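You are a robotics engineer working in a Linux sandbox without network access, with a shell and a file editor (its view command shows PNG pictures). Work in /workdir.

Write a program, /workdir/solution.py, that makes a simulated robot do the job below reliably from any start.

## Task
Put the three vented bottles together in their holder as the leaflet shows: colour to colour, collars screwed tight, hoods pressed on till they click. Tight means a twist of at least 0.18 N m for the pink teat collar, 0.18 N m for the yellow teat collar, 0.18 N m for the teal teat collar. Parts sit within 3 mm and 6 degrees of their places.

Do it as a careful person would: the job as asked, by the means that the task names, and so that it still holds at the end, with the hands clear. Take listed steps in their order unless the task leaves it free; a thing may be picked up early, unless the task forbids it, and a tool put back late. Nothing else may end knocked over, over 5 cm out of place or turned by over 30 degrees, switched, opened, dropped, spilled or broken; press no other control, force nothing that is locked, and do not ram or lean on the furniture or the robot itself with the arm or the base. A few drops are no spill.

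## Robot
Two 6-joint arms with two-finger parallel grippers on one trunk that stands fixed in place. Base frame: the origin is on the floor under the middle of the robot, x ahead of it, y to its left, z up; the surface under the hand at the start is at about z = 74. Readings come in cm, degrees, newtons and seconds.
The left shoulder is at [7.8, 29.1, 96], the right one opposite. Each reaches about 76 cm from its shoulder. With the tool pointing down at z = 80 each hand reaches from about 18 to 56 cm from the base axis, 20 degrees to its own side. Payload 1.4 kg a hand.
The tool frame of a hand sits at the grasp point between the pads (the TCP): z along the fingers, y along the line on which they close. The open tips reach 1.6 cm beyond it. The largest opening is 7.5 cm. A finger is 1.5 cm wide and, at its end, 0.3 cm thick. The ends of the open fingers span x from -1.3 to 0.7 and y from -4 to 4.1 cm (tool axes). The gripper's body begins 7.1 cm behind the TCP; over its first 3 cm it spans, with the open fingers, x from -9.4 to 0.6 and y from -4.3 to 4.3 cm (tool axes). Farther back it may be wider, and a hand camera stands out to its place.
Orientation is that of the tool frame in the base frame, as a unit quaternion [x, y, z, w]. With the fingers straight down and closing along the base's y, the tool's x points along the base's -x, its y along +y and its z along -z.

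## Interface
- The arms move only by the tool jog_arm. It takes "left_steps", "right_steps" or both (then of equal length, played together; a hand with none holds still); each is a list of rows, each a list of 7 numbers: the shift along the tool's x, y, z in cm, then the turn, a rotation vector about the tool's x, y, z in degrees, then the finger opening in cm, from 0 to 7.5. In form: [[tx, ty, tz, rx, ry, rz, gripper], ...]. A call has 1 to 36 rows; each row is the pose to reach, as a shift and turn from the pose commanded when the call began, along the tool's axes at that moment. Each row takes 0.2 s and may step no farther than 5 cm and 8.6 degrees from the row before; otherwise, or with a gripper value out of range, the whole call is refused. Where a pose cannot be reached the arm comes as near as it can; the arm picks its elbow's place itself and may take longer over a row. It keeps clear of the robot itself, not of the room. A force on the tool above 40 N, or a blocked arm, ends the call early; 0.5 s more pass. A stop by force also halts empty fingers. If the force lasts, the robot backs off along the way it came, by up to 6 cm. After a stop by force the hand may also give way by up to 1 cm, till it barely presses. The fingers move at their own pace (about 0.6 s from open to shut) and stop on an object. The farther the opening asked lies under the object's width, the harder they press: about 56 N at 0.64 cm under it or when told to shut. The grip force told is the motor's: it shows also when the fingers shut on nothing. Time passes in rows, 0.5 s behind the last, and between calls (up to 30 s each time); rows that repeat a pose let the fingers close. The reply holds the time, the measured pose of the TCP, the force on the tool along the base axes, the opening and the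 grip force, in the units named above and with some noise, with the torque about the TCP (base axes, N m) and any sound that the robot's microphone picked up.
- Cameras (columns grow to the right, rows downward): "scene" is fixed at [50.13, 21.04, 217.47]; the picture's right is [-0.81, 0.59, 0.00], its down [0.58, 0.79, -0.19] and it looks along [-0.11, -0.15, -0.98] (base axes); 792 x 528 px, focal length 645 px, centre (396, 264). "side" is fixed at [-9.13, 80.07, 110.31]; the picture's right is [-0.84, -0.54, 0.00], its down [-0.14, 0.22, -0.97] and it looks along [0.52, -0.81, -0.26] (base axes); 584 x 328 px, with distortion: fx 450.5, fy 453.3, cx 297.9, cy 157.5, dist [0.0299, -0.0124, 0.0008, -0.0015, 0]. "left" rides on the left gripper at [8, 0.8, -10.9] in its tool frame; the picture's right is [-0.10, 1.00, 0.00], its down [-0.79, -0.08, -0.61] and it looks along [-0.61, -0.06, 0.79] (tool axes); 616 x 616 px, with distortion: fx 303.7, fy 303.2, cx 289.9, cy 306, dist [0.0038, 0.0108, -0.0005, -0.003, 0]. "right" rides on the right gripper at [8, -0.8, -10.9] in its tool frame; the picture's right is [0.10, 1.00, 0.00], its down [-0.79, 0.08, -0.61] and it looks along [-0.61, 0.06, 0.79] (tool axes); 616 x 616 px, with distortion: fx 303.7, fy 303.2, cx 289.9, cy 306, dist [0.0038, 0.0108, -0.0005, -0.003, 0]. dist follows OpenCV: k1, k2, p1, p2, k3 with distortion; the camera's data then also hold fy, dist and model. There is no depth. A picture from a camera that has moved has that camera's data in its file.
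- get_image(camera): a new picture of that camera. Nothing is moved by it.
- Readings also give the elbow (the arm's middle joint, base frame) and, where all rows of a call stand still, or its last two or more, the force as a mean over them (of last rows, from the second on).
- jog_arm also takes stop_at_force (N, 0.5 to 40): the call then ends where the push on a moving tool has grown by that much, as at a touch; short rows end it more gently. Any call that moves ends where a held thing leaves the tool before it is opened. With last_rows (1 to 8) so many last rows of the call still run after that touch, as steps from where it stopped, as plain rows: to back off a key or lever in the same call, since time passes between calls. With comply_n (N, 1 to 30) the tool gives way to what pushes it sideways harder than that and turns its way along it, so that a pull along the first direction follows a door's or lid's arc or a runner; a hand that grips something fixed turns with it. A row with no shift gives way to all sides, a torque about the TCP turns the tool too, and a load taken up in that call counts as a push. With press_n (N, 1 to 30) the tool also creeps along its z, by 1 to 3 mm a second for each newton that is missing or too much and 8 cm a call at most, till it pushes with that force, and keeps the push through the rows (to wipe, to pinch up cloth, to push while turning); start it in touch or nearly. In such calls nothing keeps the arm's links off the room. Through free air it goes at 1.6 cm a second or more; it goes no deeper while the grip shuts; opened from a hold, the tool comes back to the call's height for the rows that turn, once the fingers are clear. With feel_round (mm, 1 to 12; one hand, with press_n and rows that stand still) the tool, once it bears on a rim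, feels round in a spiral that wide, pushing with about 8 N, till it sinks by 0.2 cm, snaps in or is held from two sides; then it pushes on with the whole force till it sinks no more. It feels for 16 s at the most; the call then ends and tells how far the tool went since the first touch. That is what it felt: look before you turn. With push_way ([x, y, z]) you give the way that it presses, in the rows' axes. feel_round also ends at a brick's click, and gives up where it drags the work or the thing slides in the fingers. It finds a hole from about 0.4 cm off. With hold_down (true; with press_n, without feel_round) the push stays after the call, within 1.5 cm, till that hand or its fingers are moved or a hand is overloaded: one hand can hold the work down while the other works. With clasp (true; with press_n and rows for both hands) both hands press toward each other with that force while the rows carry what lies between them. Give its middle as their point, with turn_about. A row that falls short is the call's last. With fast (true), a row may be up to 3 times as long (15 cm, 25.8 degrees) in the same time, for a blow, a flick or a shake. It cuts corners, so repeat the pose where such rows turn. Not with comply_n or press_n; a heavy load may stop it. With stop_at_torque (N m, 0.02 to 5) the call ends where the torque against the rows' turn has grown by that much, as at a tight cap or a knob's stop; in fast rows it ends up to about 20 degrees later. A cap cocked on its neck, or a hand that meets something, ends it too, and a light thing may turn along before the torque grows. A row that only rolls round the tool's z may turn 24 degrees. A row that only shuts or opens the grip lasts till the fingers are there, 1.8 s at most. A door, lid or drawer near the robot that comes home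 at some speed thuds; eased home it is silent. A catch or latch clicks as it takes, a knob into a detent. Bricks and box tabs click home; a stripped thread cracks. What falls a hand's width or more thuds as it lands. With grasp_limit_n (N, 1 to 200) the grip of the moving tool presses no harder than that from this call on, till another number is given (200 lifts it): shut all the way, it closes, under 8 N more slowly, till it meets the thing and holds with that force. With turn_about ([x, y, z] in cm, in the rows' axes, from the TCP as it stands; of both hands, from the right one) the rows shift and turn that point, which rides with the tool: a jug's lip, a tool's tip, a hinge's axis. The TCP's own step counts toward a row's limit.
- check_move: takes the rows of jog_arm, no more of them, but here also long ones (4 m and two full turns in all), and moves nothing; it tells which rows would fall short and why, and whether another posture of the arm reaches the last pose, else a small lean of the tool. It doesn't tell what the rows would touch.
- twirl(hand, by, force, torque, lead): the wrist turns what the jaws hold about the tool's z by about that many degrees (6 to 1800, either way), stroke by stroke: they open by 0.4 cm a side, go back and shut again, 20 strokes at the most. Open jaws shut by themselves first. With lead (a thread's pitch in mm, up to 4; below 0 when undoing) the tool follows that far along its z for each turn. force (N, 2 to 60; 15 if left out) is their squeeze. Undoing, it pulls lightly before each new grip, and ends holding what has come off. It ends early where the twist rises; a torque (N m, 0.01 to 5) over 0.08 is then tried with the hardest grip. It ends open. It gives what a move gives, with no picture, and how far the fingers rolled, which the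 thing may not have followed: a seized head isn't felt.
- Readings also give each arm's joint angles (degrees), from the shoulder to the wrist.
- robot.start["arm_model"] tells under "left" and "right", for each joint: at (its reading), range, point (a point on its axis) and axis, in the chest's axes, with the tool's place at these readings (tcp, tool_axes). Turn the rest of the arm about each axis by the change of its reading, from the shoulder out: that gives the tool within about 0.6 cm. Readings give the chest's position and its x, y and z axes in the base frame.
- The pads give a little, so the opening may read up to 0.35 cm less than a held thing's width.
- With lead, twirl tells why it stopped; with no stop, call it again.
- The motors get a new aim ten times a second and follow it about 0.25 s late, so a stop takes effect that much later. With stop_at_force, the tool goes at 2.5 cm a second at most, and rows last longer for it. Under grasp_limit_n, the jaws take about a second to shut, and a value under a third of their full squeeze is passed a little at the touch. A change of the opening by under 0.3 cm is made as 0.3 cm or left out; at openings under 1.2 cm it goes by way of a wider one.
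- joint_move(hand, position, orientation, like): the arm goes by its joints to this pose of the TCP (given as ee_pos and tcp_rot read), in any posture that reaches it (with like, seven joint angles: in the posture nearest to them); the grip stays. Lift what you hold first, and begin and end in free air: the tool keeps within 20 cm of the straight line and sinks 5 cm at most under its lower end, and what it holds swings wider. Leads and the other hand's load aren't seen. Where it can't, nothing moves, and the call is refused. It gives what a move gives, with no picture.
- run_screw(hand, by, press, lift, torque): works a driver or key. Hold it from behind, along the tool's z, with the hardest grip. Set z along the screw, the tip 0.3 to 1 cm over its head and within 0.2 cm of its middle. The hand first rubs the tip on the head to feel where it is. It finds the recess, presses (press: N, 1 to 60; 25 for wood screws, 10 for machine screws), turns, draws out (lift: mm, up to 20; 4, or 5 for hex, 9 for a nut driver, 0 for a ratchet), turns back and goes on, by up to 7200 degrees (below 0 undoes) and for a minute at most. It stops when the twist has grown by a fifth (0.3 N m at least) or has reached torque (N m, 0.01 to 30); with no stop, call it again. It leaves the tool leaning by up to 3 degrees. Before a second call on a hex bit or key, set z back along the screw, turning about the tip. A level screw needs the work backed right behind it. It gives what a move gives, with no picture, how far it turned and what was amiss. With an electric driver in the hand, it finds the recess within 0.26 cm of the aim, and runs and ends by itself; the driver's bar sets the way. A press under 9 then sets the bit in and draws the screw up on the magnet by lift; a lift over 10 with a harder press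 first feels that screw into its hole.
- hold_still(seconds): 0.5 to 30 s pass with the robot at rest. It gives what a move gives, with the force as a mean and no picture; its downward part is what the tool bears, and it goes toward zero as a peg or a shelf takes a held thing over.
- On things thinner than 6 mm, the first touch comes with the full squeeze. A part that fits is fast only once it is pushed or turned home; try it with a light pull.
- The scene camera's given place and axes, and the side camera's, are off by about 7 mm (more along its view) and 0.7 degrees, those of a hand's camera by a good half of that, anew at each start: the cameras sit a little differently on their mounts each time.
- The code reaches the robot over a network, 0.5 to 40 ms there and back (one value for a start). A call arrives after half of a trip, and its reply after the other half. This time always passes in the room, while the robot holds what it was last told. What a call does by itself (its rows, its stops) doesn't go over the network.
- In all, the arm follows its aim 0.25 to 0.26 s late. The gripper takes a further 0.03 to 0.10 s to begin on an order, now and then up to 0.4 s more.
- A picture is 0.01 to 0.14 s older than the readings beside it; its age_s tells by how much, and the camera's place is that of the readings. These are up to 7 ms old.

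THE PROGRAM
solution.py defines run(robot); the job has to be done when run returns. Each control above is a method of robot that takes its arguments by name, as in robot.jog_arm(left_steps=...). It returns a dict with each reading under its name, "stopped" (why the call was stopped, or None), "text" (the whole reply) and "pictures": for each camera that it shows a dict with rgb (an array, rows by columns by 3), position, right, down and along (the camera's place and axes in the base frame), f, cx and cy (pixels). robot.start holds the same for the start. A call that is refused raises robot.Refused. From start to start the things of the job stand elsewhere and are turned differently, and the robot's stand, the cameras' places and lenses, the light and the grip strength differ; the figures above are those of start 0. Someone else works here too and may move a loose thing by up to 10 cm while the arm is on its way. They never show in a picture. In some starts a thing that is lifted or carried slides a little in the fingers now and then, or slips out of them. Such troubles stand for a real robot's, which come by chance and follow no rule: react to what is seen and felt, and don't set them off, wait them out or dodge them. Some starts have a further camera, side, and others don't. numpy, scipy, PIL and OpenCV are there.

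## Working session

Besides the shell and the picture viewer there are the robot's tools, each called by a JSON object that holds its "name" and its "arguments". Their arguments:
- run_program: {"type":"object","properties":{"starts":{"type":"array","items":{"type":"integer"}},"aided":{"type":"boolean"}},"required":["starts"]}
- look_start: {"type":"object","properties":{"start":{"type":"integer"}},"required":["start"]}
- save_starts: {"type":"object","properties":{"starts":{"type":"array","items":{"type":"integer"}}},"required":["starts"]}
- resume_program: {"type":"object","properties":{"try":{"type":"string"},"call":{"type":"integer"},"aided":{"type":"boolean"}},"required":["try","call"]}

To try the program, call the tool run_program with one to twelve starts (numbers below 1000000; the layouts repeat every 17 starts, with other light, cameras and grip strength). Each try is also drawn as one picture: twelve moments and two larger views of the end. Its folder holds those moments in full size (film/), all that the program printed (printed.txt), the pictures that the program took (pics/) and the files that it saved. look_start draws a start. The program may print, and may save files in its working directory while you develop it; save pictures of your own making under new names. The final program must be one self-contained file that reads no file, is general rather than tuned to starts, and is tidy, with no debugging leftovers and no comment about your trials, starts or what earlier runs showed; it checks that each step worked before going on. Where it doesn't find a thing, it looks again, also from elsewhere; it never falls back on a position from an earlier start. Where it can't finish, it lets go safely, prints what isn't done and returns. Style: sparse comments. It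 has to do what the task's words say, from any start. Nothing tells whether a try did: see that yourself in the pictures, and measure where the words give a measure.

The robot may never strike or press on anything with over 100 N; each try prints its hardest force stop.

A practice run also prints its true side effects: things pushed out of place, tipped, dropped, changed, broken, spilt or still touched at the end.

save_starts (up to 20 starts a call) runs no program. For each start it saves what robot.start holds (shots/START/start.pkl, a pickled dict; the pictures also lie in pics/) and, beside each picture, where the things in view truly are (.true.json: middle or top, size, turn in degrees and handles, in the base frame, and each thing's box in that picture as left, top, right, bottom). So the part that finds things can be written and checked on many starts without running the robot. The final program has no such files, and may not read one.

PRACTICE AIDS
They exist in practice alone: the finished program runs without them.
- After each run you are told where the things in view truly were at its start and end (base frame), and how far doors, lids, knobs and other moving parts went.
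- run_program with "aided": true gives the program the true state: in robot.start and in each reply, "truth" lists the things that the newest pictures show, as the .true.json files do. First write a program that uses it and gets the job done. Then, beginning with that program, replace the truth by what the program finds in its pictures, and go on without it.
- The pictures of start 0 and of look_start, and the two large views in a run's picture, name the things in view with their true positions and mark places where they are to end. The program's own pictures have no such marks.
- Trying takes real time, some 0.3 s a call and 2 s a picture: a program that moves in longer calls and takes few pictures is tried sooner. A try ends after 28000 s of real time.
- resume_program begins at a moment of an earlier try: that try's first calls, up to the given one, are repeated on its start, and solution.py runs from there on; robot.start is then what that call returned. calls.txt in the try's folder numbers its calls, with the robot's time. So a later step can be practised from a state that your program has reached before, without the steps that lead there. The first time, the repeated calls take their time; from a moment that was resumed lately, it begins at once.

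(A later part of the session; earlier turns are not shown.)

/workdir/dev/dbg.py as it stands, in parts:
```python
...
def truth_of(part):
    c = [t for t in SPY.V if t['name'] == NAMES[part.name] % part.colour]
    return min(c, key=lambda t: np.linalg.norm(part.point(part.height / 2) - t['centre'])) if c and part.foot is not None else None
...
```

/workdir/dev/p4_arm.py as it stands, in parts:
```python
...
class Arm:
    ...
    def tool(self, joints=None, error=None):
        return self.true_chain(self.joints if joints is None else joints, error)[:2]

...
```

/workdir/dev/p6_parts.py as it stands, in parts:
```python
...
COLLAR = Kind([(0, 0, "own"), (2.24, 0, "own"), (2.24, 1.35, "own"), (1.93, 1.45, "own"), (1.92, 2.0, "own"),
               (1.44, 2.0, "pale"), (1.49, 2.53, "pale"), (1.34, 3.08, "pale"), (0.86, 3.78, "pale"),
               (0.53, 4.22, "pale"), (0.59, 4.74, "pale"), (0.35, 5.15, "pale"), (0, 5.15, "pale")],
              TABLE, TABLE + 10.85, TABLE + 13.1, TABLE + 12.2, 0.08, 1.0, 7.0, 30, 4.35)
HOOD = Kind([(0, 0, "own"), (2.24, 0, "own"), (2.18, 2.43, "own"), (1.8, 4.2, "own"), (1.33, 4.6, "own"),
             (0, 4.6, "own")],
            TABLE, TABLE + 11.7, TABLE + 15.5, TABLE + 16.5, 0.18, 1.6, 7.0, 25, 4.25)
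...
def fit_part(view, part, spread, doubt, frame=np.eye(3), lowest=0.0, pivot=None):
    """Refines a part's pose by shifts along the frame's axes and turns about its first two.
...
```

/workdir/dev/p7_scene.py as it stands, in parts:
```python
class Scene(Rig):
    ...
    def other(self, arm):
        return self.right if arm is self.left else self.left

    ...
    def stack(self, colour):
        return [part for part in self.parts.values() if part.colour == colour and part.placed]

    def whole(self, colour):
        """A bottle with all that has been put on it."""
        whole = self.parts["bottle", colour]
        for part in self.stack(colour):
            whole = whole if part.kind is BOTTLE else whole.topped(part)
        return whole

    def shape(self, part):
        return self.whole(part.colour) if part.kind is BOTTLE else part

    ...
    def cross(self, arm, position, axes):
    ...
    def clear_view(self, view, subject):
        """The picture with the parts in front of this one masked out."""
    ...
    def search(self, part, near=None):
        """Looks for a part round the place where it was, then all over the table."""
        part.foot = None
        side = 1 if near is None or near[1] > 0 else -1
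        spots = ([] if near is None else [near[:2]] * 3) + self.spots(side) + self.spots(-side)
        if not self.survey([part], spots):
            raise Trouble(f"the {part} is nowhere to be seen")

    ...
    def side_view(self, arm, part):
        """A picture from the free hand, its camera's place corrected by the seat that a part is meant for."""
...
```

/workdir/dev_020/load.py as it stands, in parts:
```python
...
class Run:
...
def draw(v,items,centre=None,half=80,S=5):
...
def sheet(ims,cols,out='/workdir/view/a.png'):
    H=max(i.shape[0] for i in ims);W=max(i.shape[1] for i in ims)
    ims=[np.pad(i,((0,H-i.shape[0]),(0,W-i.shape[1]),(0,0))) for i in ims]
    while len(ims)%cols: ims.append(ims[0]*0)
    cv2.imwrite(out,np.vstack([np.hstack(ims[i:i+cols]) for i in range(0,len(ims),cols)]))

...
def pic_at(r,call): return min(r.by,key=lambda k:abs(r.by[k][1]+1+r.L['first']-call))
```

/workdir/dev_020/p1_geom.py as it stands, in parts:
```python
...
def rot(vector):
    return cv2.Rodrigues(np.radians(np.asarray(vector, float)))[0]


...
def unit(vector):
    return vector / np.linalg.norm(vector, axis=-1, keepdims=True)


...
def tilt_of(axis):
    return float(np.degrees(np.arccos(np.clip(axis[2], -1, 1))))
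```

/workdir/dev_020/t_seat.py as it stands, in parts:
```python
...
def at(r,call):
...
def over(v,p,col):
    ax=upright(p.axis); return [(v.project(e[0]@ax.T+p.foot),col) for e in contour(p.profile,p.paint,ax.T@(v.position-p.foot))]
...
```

```bash
cd /workdir/runs; ls 020_start1; python3 - <<'E'
import glob,re,os,collections
for d in sorted(glob.glob('0[12]*_start*')):
    f=d+'/notes.txt' if os.path.exists(d+'/notes.txt') else d+'/printed.txt'
    if not os.path.exists(f): continue
    first=False; out=[]
    for l in open(f):
        if ' grip [' in l: first=True
        if ' meet ' in l: first=True
        m=re.search(r' held (.*?) \[.*ERR \[(.*?)\] tilt (\d+)',l)
        if m and first:
            first=False; out.append(m.group(1).split()[0][0]+m.group(1).split()[-1][0]+m.group(3))
    print(d,' '.join(out))
E
```

```text
calls.txt
film
film.png
log.pkl
pics
printed.txt
solution.py
010_start0 
011_start0 
012_start0 
013_start0 
014_start0 
015_start0 
016_start0 
017_start0 tb1 yb1 pb1 vb1 vb0 vb0 pc1
018_start0 pc1 pb0 yc1 yb0 tc0 tb1 ph0
019_start1 tb1 yb1 pb1 vb2 vb1 vb0 pc1
019_start2 tb1 yb1 pb1 vb1 vb1 vb0 pc1
019_start3 tb0 yb1 pb0 vb0 vb0 vb0 pc0 pb1 yc0 yb0 tc0 tb0 ph1 yh0 th0
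019_start4 tb1
020_start1 tb1 yb1 pb0 vb1 vb1 vb0 pc1 pb0 yc0 yb0 tc0 tb1 ph1 yh1 th0
020_start10 tb1 yb0 pb0 vb1 vb0 vb0 pc1 pc35 pb1 yc0 yb0 tc1 tb1 ph0 ph7 yh1 th1
020_start11 tb0 yb0 pb1 vb1 vb0 vb0 pc1 pb0 yc0 yb1
020_start12 tb1 yb1 pb1 vb1 vb0 vb0 pc1 pb0 yc0 yb1 tc0 tb0 ph0 yh1 th1
020_start13 
020_start2 tb1 yb1 pb1 vb2 vb1 vb1 pc1 pb0 yc0 yb0 tc1 tb1 ph1 yh1 th1
020_start4 tb1 yb1 pb1 vb1 vb1 vb1 pc0
020_start5 tb1 yb0 pb2 vb1 vb0 vb0 pc2 pb0 yc0 yb0 tc1 tb1 ph1 yh0 th0
020_start6 tb1 yb0 pb1 vb1 vb0 vb0 pc1 pb1 yc0 yb1 tc1 tb0 ph1 yh1 th0
020_start7 tb1 yb0 pb1 vb1
020_start8 tb0 yb1 pb1 vb1 vb1 vb1 pc0 pb0 yc0 yb0 tc0 tb1 ph1 yh0 th0
020_start9 tb0 yb1 pb1 vb1 vb0 vb0 pc1 pb1 yc0 yb0
021_start0 
022_start0 
023_start10 tb1 yb0 pb1 vb1 vb0 vb0 pc1 pb1 yc1 yb1 tc0 tb1 ph1 yh1 th1
023_start13 tb1 yb1 pb1 vb1 vb1 vb0 pc1 pb0 yc0 yb0 tc1 tb0 ph0 yh1 th1
023_start4 tb1 yb1 pb1 vb1 vb0 vb1 pc2 pb1 yc0 yb1 tc0 tb0 ph1 yh1 th0
023_start7 tb1 yb1 pb1 vb0 vb1 vb0 pc1 pb1 yc1 yc1 yc1 yb1 tc1 tb1 ph1 yh1 th1
023_start9 tb0 yb1 pb1 vb1 vb0 vb0 pc0 pb1 yc0 yb0 tc0 tb0 ph0 yh0 th0
```

```bash
cd /workdir/dev; cat > t_pairs.py <<'E'
import sys; sys.argv=sys.argv[:1]
exec(open('t_seat.py').read())
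import re
_note=note
def note(*a): pass
def pairs(name):
    """yields job (restored at side picture, hold axis reset to the one at pick), arm, own view, side view, call"""
    r=Run(name); first=None; fresh=True; out=[]
    for l in open(r.d+'/notes.txt'):
        if ' grip [' in l or ' meet ' in l: fresh=True
        m=re.match(r'\[(\d+)\]\s+held ',l)
        if not m: continue
        call=int(m.group(1)); n=pic_at(r,call)
        prev=max(k for k in r.by if k<n); pc=r.by[prev][1]+1+r.L['first']
        g0,a0,own=at(r,pc)
        g,helper,side=at(r,call); arm=g.other(helper)
        if fresh: first=arm.hold; fresh=False
        assert a0.name==arm.name
        # keep the pinch point, take the first axis
        k=arm.held.kind; pinch=arm.hold[0]+k.pinch*arm.hold[1]
        arm.hold=(first[0],first[1]); p,R=arm.tool(); arm.held.foot,arm.held.axis=p+R@first[0],R@first[1]
        g.look=lambda a,side=side: side
        v=g.side_view(arm,arm.held)
        yield g,arm,own,v,call
E
cat > t_a.py <<'E'
exec(open('t_pairs.py').read())
for name in ('023_start7','023_start4'):
  for g,arm,own,side,call in pairs(name):
    part=arm.held
    if part.kind not in (COLLAR,HOOD): continue
    position,axes=arm.tool(); shape,pivot,across=g.shape(part),position+axes[:,2],axes[:,1]
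    frame=np.stack([unit(np.cross(across,part.axis)),across,part.axis],1)
    row=[]
    for v in (own,side):
        v=g.clear_view(v,part); q=[]
        for swing in (-16,-8,0,8,16):
            turn=rot(swing*across); guess=shape.at(pivot+turn@(part.foot-pivot),turn@part.axis)
            q.append(fit_part(v,guess,[0.5,0.01 if len(row) else 0.1,0.6,0.05,0.05],0.7,frame,pivot=pivot)[1])
        s,qq=fit_part(v,shape,[0.5,0.01 if len(row) else 0.1,0.6,0.05,6],0.7,frame,pivot=pivot)
        row+= [np.array(q),round((s.axis@frame)[0]*57,1)]
    t=truth_of(part)
    print(call,part,*row,'tilt',round(tilt_of(part.axis)),t and t['tilt'])
E
python3 t_a.py 2>&1 | grep -v Warn | cut -c1-160
```

```text
188 pink collar [0.42 0.57 0.5  0.54 0.59] 10.8 [0.33 0.44 0.69 0.55 0.49] 0.6 tilt 0 1
194 pink collar [0.43 0.64 0.57 0.6  0.54] 3.3 [0.51 0.62 0.65 0.7  0.56] 1.4 tilt 1 1
199 pink collar [0.46 0.62 0.55 0.56 0.54] 5.9 [0.6  0.68 0.79 0.71 0.68] 2.4 tilt 10 10
202 pink collar [0.37 0.61 0.6  0.58 0.56] 1.0 [0.56 0.7  0.75 0.82 0.68] 0.5 tilt 3 3
205 pink collar [0.44 0.62 0.52 0.56 0.53] 5.5 [0.64 0.75 0.81 0.78 0.63] 3.9 tilt 8 8
209 pink collar [0.38 0.62 0.58 0.63 0.54] 7.3 [0.54 0.7  0.64 0.68 0.54] 3.1 tilt 5 5
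291 yellow collar [0.33 0.53 0.67 0.42 0.48] 2.7 [0.31 0.3  0.44 0.49 0.52] 3.7 tilt 0 1
295 yellow collar [0.43 0.45 0.67 0.6  0.4 ] 1.9 [0.52 0.52 0.66 0.63 0.42] 2.6 tilt 17 17
299 yellow collar [0.4  0.42 0.65 0.58 0.35] 2.3 [0.35 0.47 0.51 0.71 0.57] 3.5 tilt 4 3
302 yellow collar [0.33 0.47 0.67 0.58 0.44] 1.9 [0.54 0.62 0.62 0.71 0.64] -4.0 tilt 5 4
306 yellow collar [0.42 0.5  0.63 0.58 0.4 ] 2.2 [0.41 0.44 0.61 0.54 0.7 ] 2.3 tilt 12 12
311 yellow collar [0.39 0.45 0.67 0.58 0.36] 1.7 [0.39 0.44 0.45 0.68 0.59] 3.0 tilt 3 3
315 yellow collar [0.39 0.38 0.63 0.56 0.38] 1.2 [0.51 0.61 0.64 0.65 0.67] -1.5 tilt 4 4
330 yellow collar [0.39 0.48 0.69 0.63 0.46] 2.0 [0.28 0.48 0.47 0.57 0.49] 3.8 tilt 1 1
354 yellow collar [0.32 0.41 0.73 0.41 0.44] 1.4 [0.46 0.42 0.53 0.52 0.52] 1.0 tilt 0 1
358 yellow collar [0.57 0.52 0.74 0.6  0.38] 1.7 [0.47 0.42 0.58 0.54 0.73] 2.5 tilt 9 9
361 yellow collar [0.58 0.56 0.76 0.6  0.39] 1.5 [0.42 0.5  0.59 0.7  0.65] 2.7 tilt 4 3
364 yellow collar [0.53 0.53 0.75 0.56 0.36] 1.6 [0.42 0.44 0.57 0.58 0.65] 3.0 tilt 9 9
367 yellow collar [0.45 0.55 0.74 0.6  0.47] 1.3 [0.44 0.49 0.51 0.53 0.62] 2.2 tilt 4 4
370 yellow collar [0.48 0.53 0.68 0.64 0.38] 1.4 [0.49 0.55 0.63 0.61 0.44] 2.4 tilt 18 17
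376 yellow collar [0.42 0.43 0.74 0.37 0.44] 1.2 [0.47 0.61 0.65 0.61 0.67] 3.2 tilt 3 3
400 yellow collar [0.53 0.57 0.75 0.64 0.49] 1.7 [0.31 0.3  0.55 0.44 0.41] 1.5 tilt 0 1
405 yellow collar [0.56 0.56 0.75 0.62 0.46] 1.9 [0.45 0.62 0.54 0.64 0.42] -2.5 tilt 2 1
411 yellow collar [0.43 0.5  0.67 0.57 0.36] 2.3 [0.35 0.44 0.64 0.55 0.51] 2.4 tilt 21 21
414 yellow collar [0.42 0.48 0.75 0.68 0.41] 1.4 [0.44 0.52 0.61 0.61 0.5 ] 3.5 tilt 3 3
420 yellow collar [0.57 0.54 0.69 0.61 0.37] 1.6 [0.48 0.64 0.53 0.59 0.53] -3.7 tilt 4 4
428 yellow collar [0.57 0.55 0.77 0.65 0.47] 2.0 [0.41 0.62 0.73 0.65 0.53] 2.3 tilt 3 4
433 yellow collar [0.39 0.53 0.73 0.56 0.46] 1.3 [0.42 0.44 0.53 0.43 0.43] 1.1 tilt 2 2
448 yellow collar [0.44 0.51 0.7  0.55 0.39] 1.6 [0.59 0.67 0.96 0.85 0.63] 1.7 tilt 27 27
451 yellow collar [0.44 0.48 0.69 0.56 0.36] 1.4 [0.66 0.67 0.87 0.78 0.53] 1.4 tilt 12 12
455 yellow collar [0.34 0.57 0.76 0.65 0.4 ] 2.0 [0.54 0.61 0.84 0.71 0.52] 1.2 tilt 2 2
462 yellow collar [0.38 0.55 0.75 0.65 0.37] -3.7 [0.47 0.54 0.82 0.67 0.66] 0.5 tilt 1 1
538 teal collar [0.39 0.51 0.73 0.58 0.51] 1.0 [0.47 0.57 0.8  0.75 0.6 ] 1.6 tilt 0 1
541 teal collar [0.35 0.62 0.69 0.54 0.47] -4.5 [0.48 0.59 0.62 0.59 0.61] -3.4 tilt 2 1
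545 teal collar [0.38 0.44 0.69 0.54 0.35] 1.5 [0.39 0.49 0.74 0.78 0.56] 2.9 tilt 12 12
549 teal collar [0.43 0.47 0.72 0.56 0.48] 1.2 [0.38 0.51 0.7  0.81 0.6 ] 3.0 tilt 4 3
555 teal collar [0.36 0.35 0.66 0.42 0.39] 1.1 [0.43 0.54 0.56 0.7  0.76] 3.8 tilt 5 4
660 pink hood [0.35 0.64 0.87 0.47 0.44] -0.4 [0.48 0.72 0.8  0.6  0.36] -1.2 tilt 0 1
665 pink hood [0.65 0.74 0.89 0.55 0.41] -1.2 [0.49 0.57 0.79 0.61 0.36] -0.2 tilt 2 2
699 yellow hood [0.42 0.62 0.66 0.62 0.38] 0.5 [0.54 0.47 0.78 0.42 0.23] -1.2 tilt 0 1
702 yellow hood [0.38 0.61 0.67 0.55 0.41] -0.6 [0.54 0.65 0.81 0.55 0.41] 0.8 tilt 1 1
739 teal hood [0.35 0.57 0.61 0.48 0.36] 0.4 [0.42 0.66 1.   0.52 0.34] -0.2 tilt 0 1
744 teal hood [0.45 0.57 0.66 0.44 0.35] 2.7 [0.71 0.66 0.84 0.69 0.49] -0.5 tilt 0 1
218 pink collar [0.48 0.52 0.78 0.54 0.5 ] 0.8 [0.41 0.46 0.6  0.49 0.46] -0.0 tilt 1 2
225 pink collar [0.42 0.67 0.52 0.54 0.55] 1.8 [0.62 0.61 0.61 0.54 0.64] -0.5 tilt 1 1
233 pink collar [0.53 0.62 0.52 0.59 0.55] -0.1 [0.55 0.68 0.65 0.7  0.57] 3.8 tilt 11 12
240 pink collar [0.48 0.65 0.48 0.59 0.45] 0.1 [0.51 0.62 0.61 0.64 0.61] -2.0 tilt 5 6
244 pink collar [0.51 0.56 0.55 0.55 0.5 ] -4.9 [0.4  0.54 0.61 0.78 0.56] 6.6 tilt 9 10
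323 yellow collar [0.43 0.45 0.7  0.58 0.41] 2.1 [0.46 0.58 0.91 0.75 0.63] 1.9 tilt 0 0
330 yellow collar [0.37 0.54 0.71 0.54 0.42] 1.8 [0.53 0.71 0.84 0.81 0.69] -0.9 tilt 2 2
334 yellow collar [0.34 0.46 0.7  0.54 0.41] 2.1 [0.51 0.7  0.79 0.68 0.62] -0.2 tilt 1 1
411 teal collar [0.43 0.49 0.7  0.61 0.51] 0.9 [0.56 0.61 0.96 0.71 0.67] 0.3 tilt 0 0
418 teal collar [0.49 0.64 0.63 0.49 0.38] 1.0 [0.53 0.64 0.94 0.66 0.54] -0.0 tilt 0 0
422 teal collar [0.46 0.57 0.67 0.56 0.47] 1.8 [0.59 0.71 0.87 0.64 0.62] 0.4 tilt 0 1
428 teal collar [0.43 0.53 0.66 0.48 0.44] 1.2 [0.5  0.62 0.81 0.69 0.6 ] 0.4 tilt 0 1
534 pink hood [0.44 0.6  0.7  0.57 0.31] 2.4 [0.46 0.68 0.72 0.65 0.4 ] -2.5 tilt 0 1
541 pink hood [0.47 0.57 0.82 0.55 0.29] 0.1 [0.52 0.62 0.87 0.78 0.36] 1.7 tilt 3 3
546 pink hood [0.61 0.63 0.81 0.56 0.25] -0.0 [0.49 0.66 0.85 0.64 0.49] -1.4 tilt 1 2
553 pink hood [0.61 0.46 0.8  0.52 0.32] -0.1 [0.49 0.7  0.84 0.74 0.43] -1.1 tilt 2 1
593 yellow hood [0.45 0.61 0.72 0.54 0.29] -0.8 [0.72 0.71 0.79 0.53 0.35] -2.4 tilt 0 1
596 yellow hood [0.41 0.56 0.77 0.52 0.25] 0.6 [0.52 0.64 0.91 0.59 0.48] -0.6 tilt 2 2
632 teal hood [0.39 0.54 0.57 0.52 0.26] 2.0 [0.45 0.73 0.96 0.56 0.46] -0.6 tilt 0 0
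636 teal hood [0.42 0.56 0.71 0.5  0.26] 0.8 [0.43 0.74 0.96 0.57 0.44] -1.0 tilt 1 1
```

```bash
cd /workdir/dev; cat > t_a.py <<'E'
import sys; sys.argv=sys.argv[:1]
exec(open('t_seat.py').read())
r=Run('023_start4'); ims=[]
for call in (136,148):
    g,arm,v=at(r,call); print(call, arm and arm.name, r.by[pic_at(r,call)][1])
    w=g.whole('teal')
    im=draw(v,over(v,w,(0,255,0)),None,S=1); im[v.hidden>0]//=2
    ims.append(im)
sheet(ims,2)
E
python3 t_a.py; sed -n 157,200p ../runs/023_start4/notes.txt | cut -c1-170
```

```text
136 left 135
148 left 149
[139]       cross left [ 28.  40. 101.] [((0.0), 101)]
[141] MARK install vent teal
[141]       cross left [48.91 -5.94 98.34] [((0.0), 101)]
[143]       holder [0. 0. 0.] 0.0
[143]       stack teal [ 0.05 -0.14  0.17] [0. 0. 1.] 0.7 ERR [ 0.24 -0.17  0.16] tilt 0
[143]    watch right [ 41.55 -18.13 100.5 ] 58.67 45.0 vs -20.02 0.85
[143]       cross right [ 41.55 -18.13 100.5 ] [((0.0), 101)]
[145]       side holder [0.09 0.42 0.  ] 0.94
[145]       stack teal [-0.23 -0.01  0.25] [-0. -0.  1.] 0.83 ERR [ 0.02 -0.17  0.24] tilt 0
[145]       held vent for the teal bottle [ 0.04  0.   -0.11] [-0.28  0.17] [0.8, 0.8] ERR [ 0.17 -0.15  0.11] tilt 1
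[145]    over vent for the teal bottle [-0.24  0.37] 0.79 1.01 TRUE miss [-0.1  0.3] tilt 1 foot 87.2
[146]       settle [-0.15  0.11 -0.37] [0. 0. 0. 0. 0. 0.]
[147]       settle [ 0.   -0.07 -0.22] [-0.    0.06 -0.47  0.13 -0.   -0.07]
[148]       settle [0.06 0.08 0.16] [-0.05 -0.28 -0.1  -0.16 -0.05 -0.15]
[149]       settle [ 0.02  0.05 -0.11] [ 0.03 -0.55  0.5  -0.76  0.02 -0.04]
[150]       holder [0. 0. 0.] 0.0
[150]       stack teal [-0.05 -0.04  0.16] [ 0. -0.  1.] 0.77 ERR [ 0.18 -0.21  0.15] tilt 0
[151]       side holder [0.11 0.42 0.  ] 0.99
[151]       stack teal [-0.14  0.11  0.18] [-0. -0.  1.] 0.84 ERR [ 0.05 -0.1   0.17] tilt 0
[151]       held vent for the teal bottle [-0.02  0.    0.07] [0.21 0.16] [0.8, 0.79] ERR [ 0.15 -0.21  0.08] tilt 1
[151]    over vent for the teal bottle [0.05 0.1 ] -0.04 0.04 TRUE miss [0.1 0.1] tilt 1 foot 86.3
[152]    down [0.1  0.01] 0.12 [ 4.4 -2.4  1.3]
[153]    down [ 0.02 -0.16] 0.28 [-0.3 -0.2  1.4]
[157]       holder [ 0.11 -0.17 -0.06] 0.46
[157]       stack teal [-0.04  0.05  0.16] [0. 0. 1.] 0.85 ERR [ 0.14 -0.17  0.15] tilt 0
[158]       side holder [0.13 0.41 0.  ] 0.96
[158]       stack teal [ 0.01  0.26 -0.01] [0. 0. 1.] 0.8 ERR [ 0.16  0.09 -0.02] tilt 0
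[158]    check vent for the teal bottle [-0.01 -0.02  0.23] 0.88 0.81 ERR [ 0.08 -0.15  0.25] tilt 0
[158]    check vent for the teal bottle [ 0.05 -0.03  0.23] 2.25 0.83 ERR [ 0.04 -0.26  0.25] tilt 0
[158] MARK install vent yellow
[158]    plan vent for the yellow bottle left [ 0.31 -6.15 25.    0.  ] -6.09 45.51
[158]       cross right [ 28. -40. 101.] [((0.0), 101)]
[159]       cross left [50.83 25.22 88.35] [((0.0), 91)]
[161]    pick vent for the yellow bottle [ 0.42 -0.09 -0.05] 0.76 ERR [-0.18  0.36 -0.03] tilt 0
[164]    grip [ 0.1  -0.04 -0.09] 1.64
[165]       cross left [45.1   0.92 98.37] [((0.0), 98)]
[167]       holder [ 0.07 -0.09 -0.03] 0.97
[167]       stack yellow [-0.04  0.06 -0.12] [ 0. -0.  1.] 0.72 ERR [ 0.04 -0.02 -0.13] tilt 0
[167]    watch right [ 39.59 -12.19 100.5 ] 68.0 45.0 vs -16.83 0.66
[167]       cross right [ 39.59 -12.19 100.5 ] [((0.0), 101)]
[169]       side holder [-0.26  0.36  0.  ] 0.97
[169]       stack yellow [-0.06  0.05  0.05] [ 0. -0.  1.] 0.81 ERR [-0.01  0.02  0.04] tilt 0
[169]       held vent for the yellow bottle [0.27 0.   0.09] [ 0.45 -0.08] [0.85, 0.36] ERR [ 0.04 -0.12  0.16] tilt 0
[169]    over vent for the yellow bottle [ 0.23 -0.05] 1.34 0.61 TRUE miss [0.3 0. ] tilt 0 foot 87.7
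```

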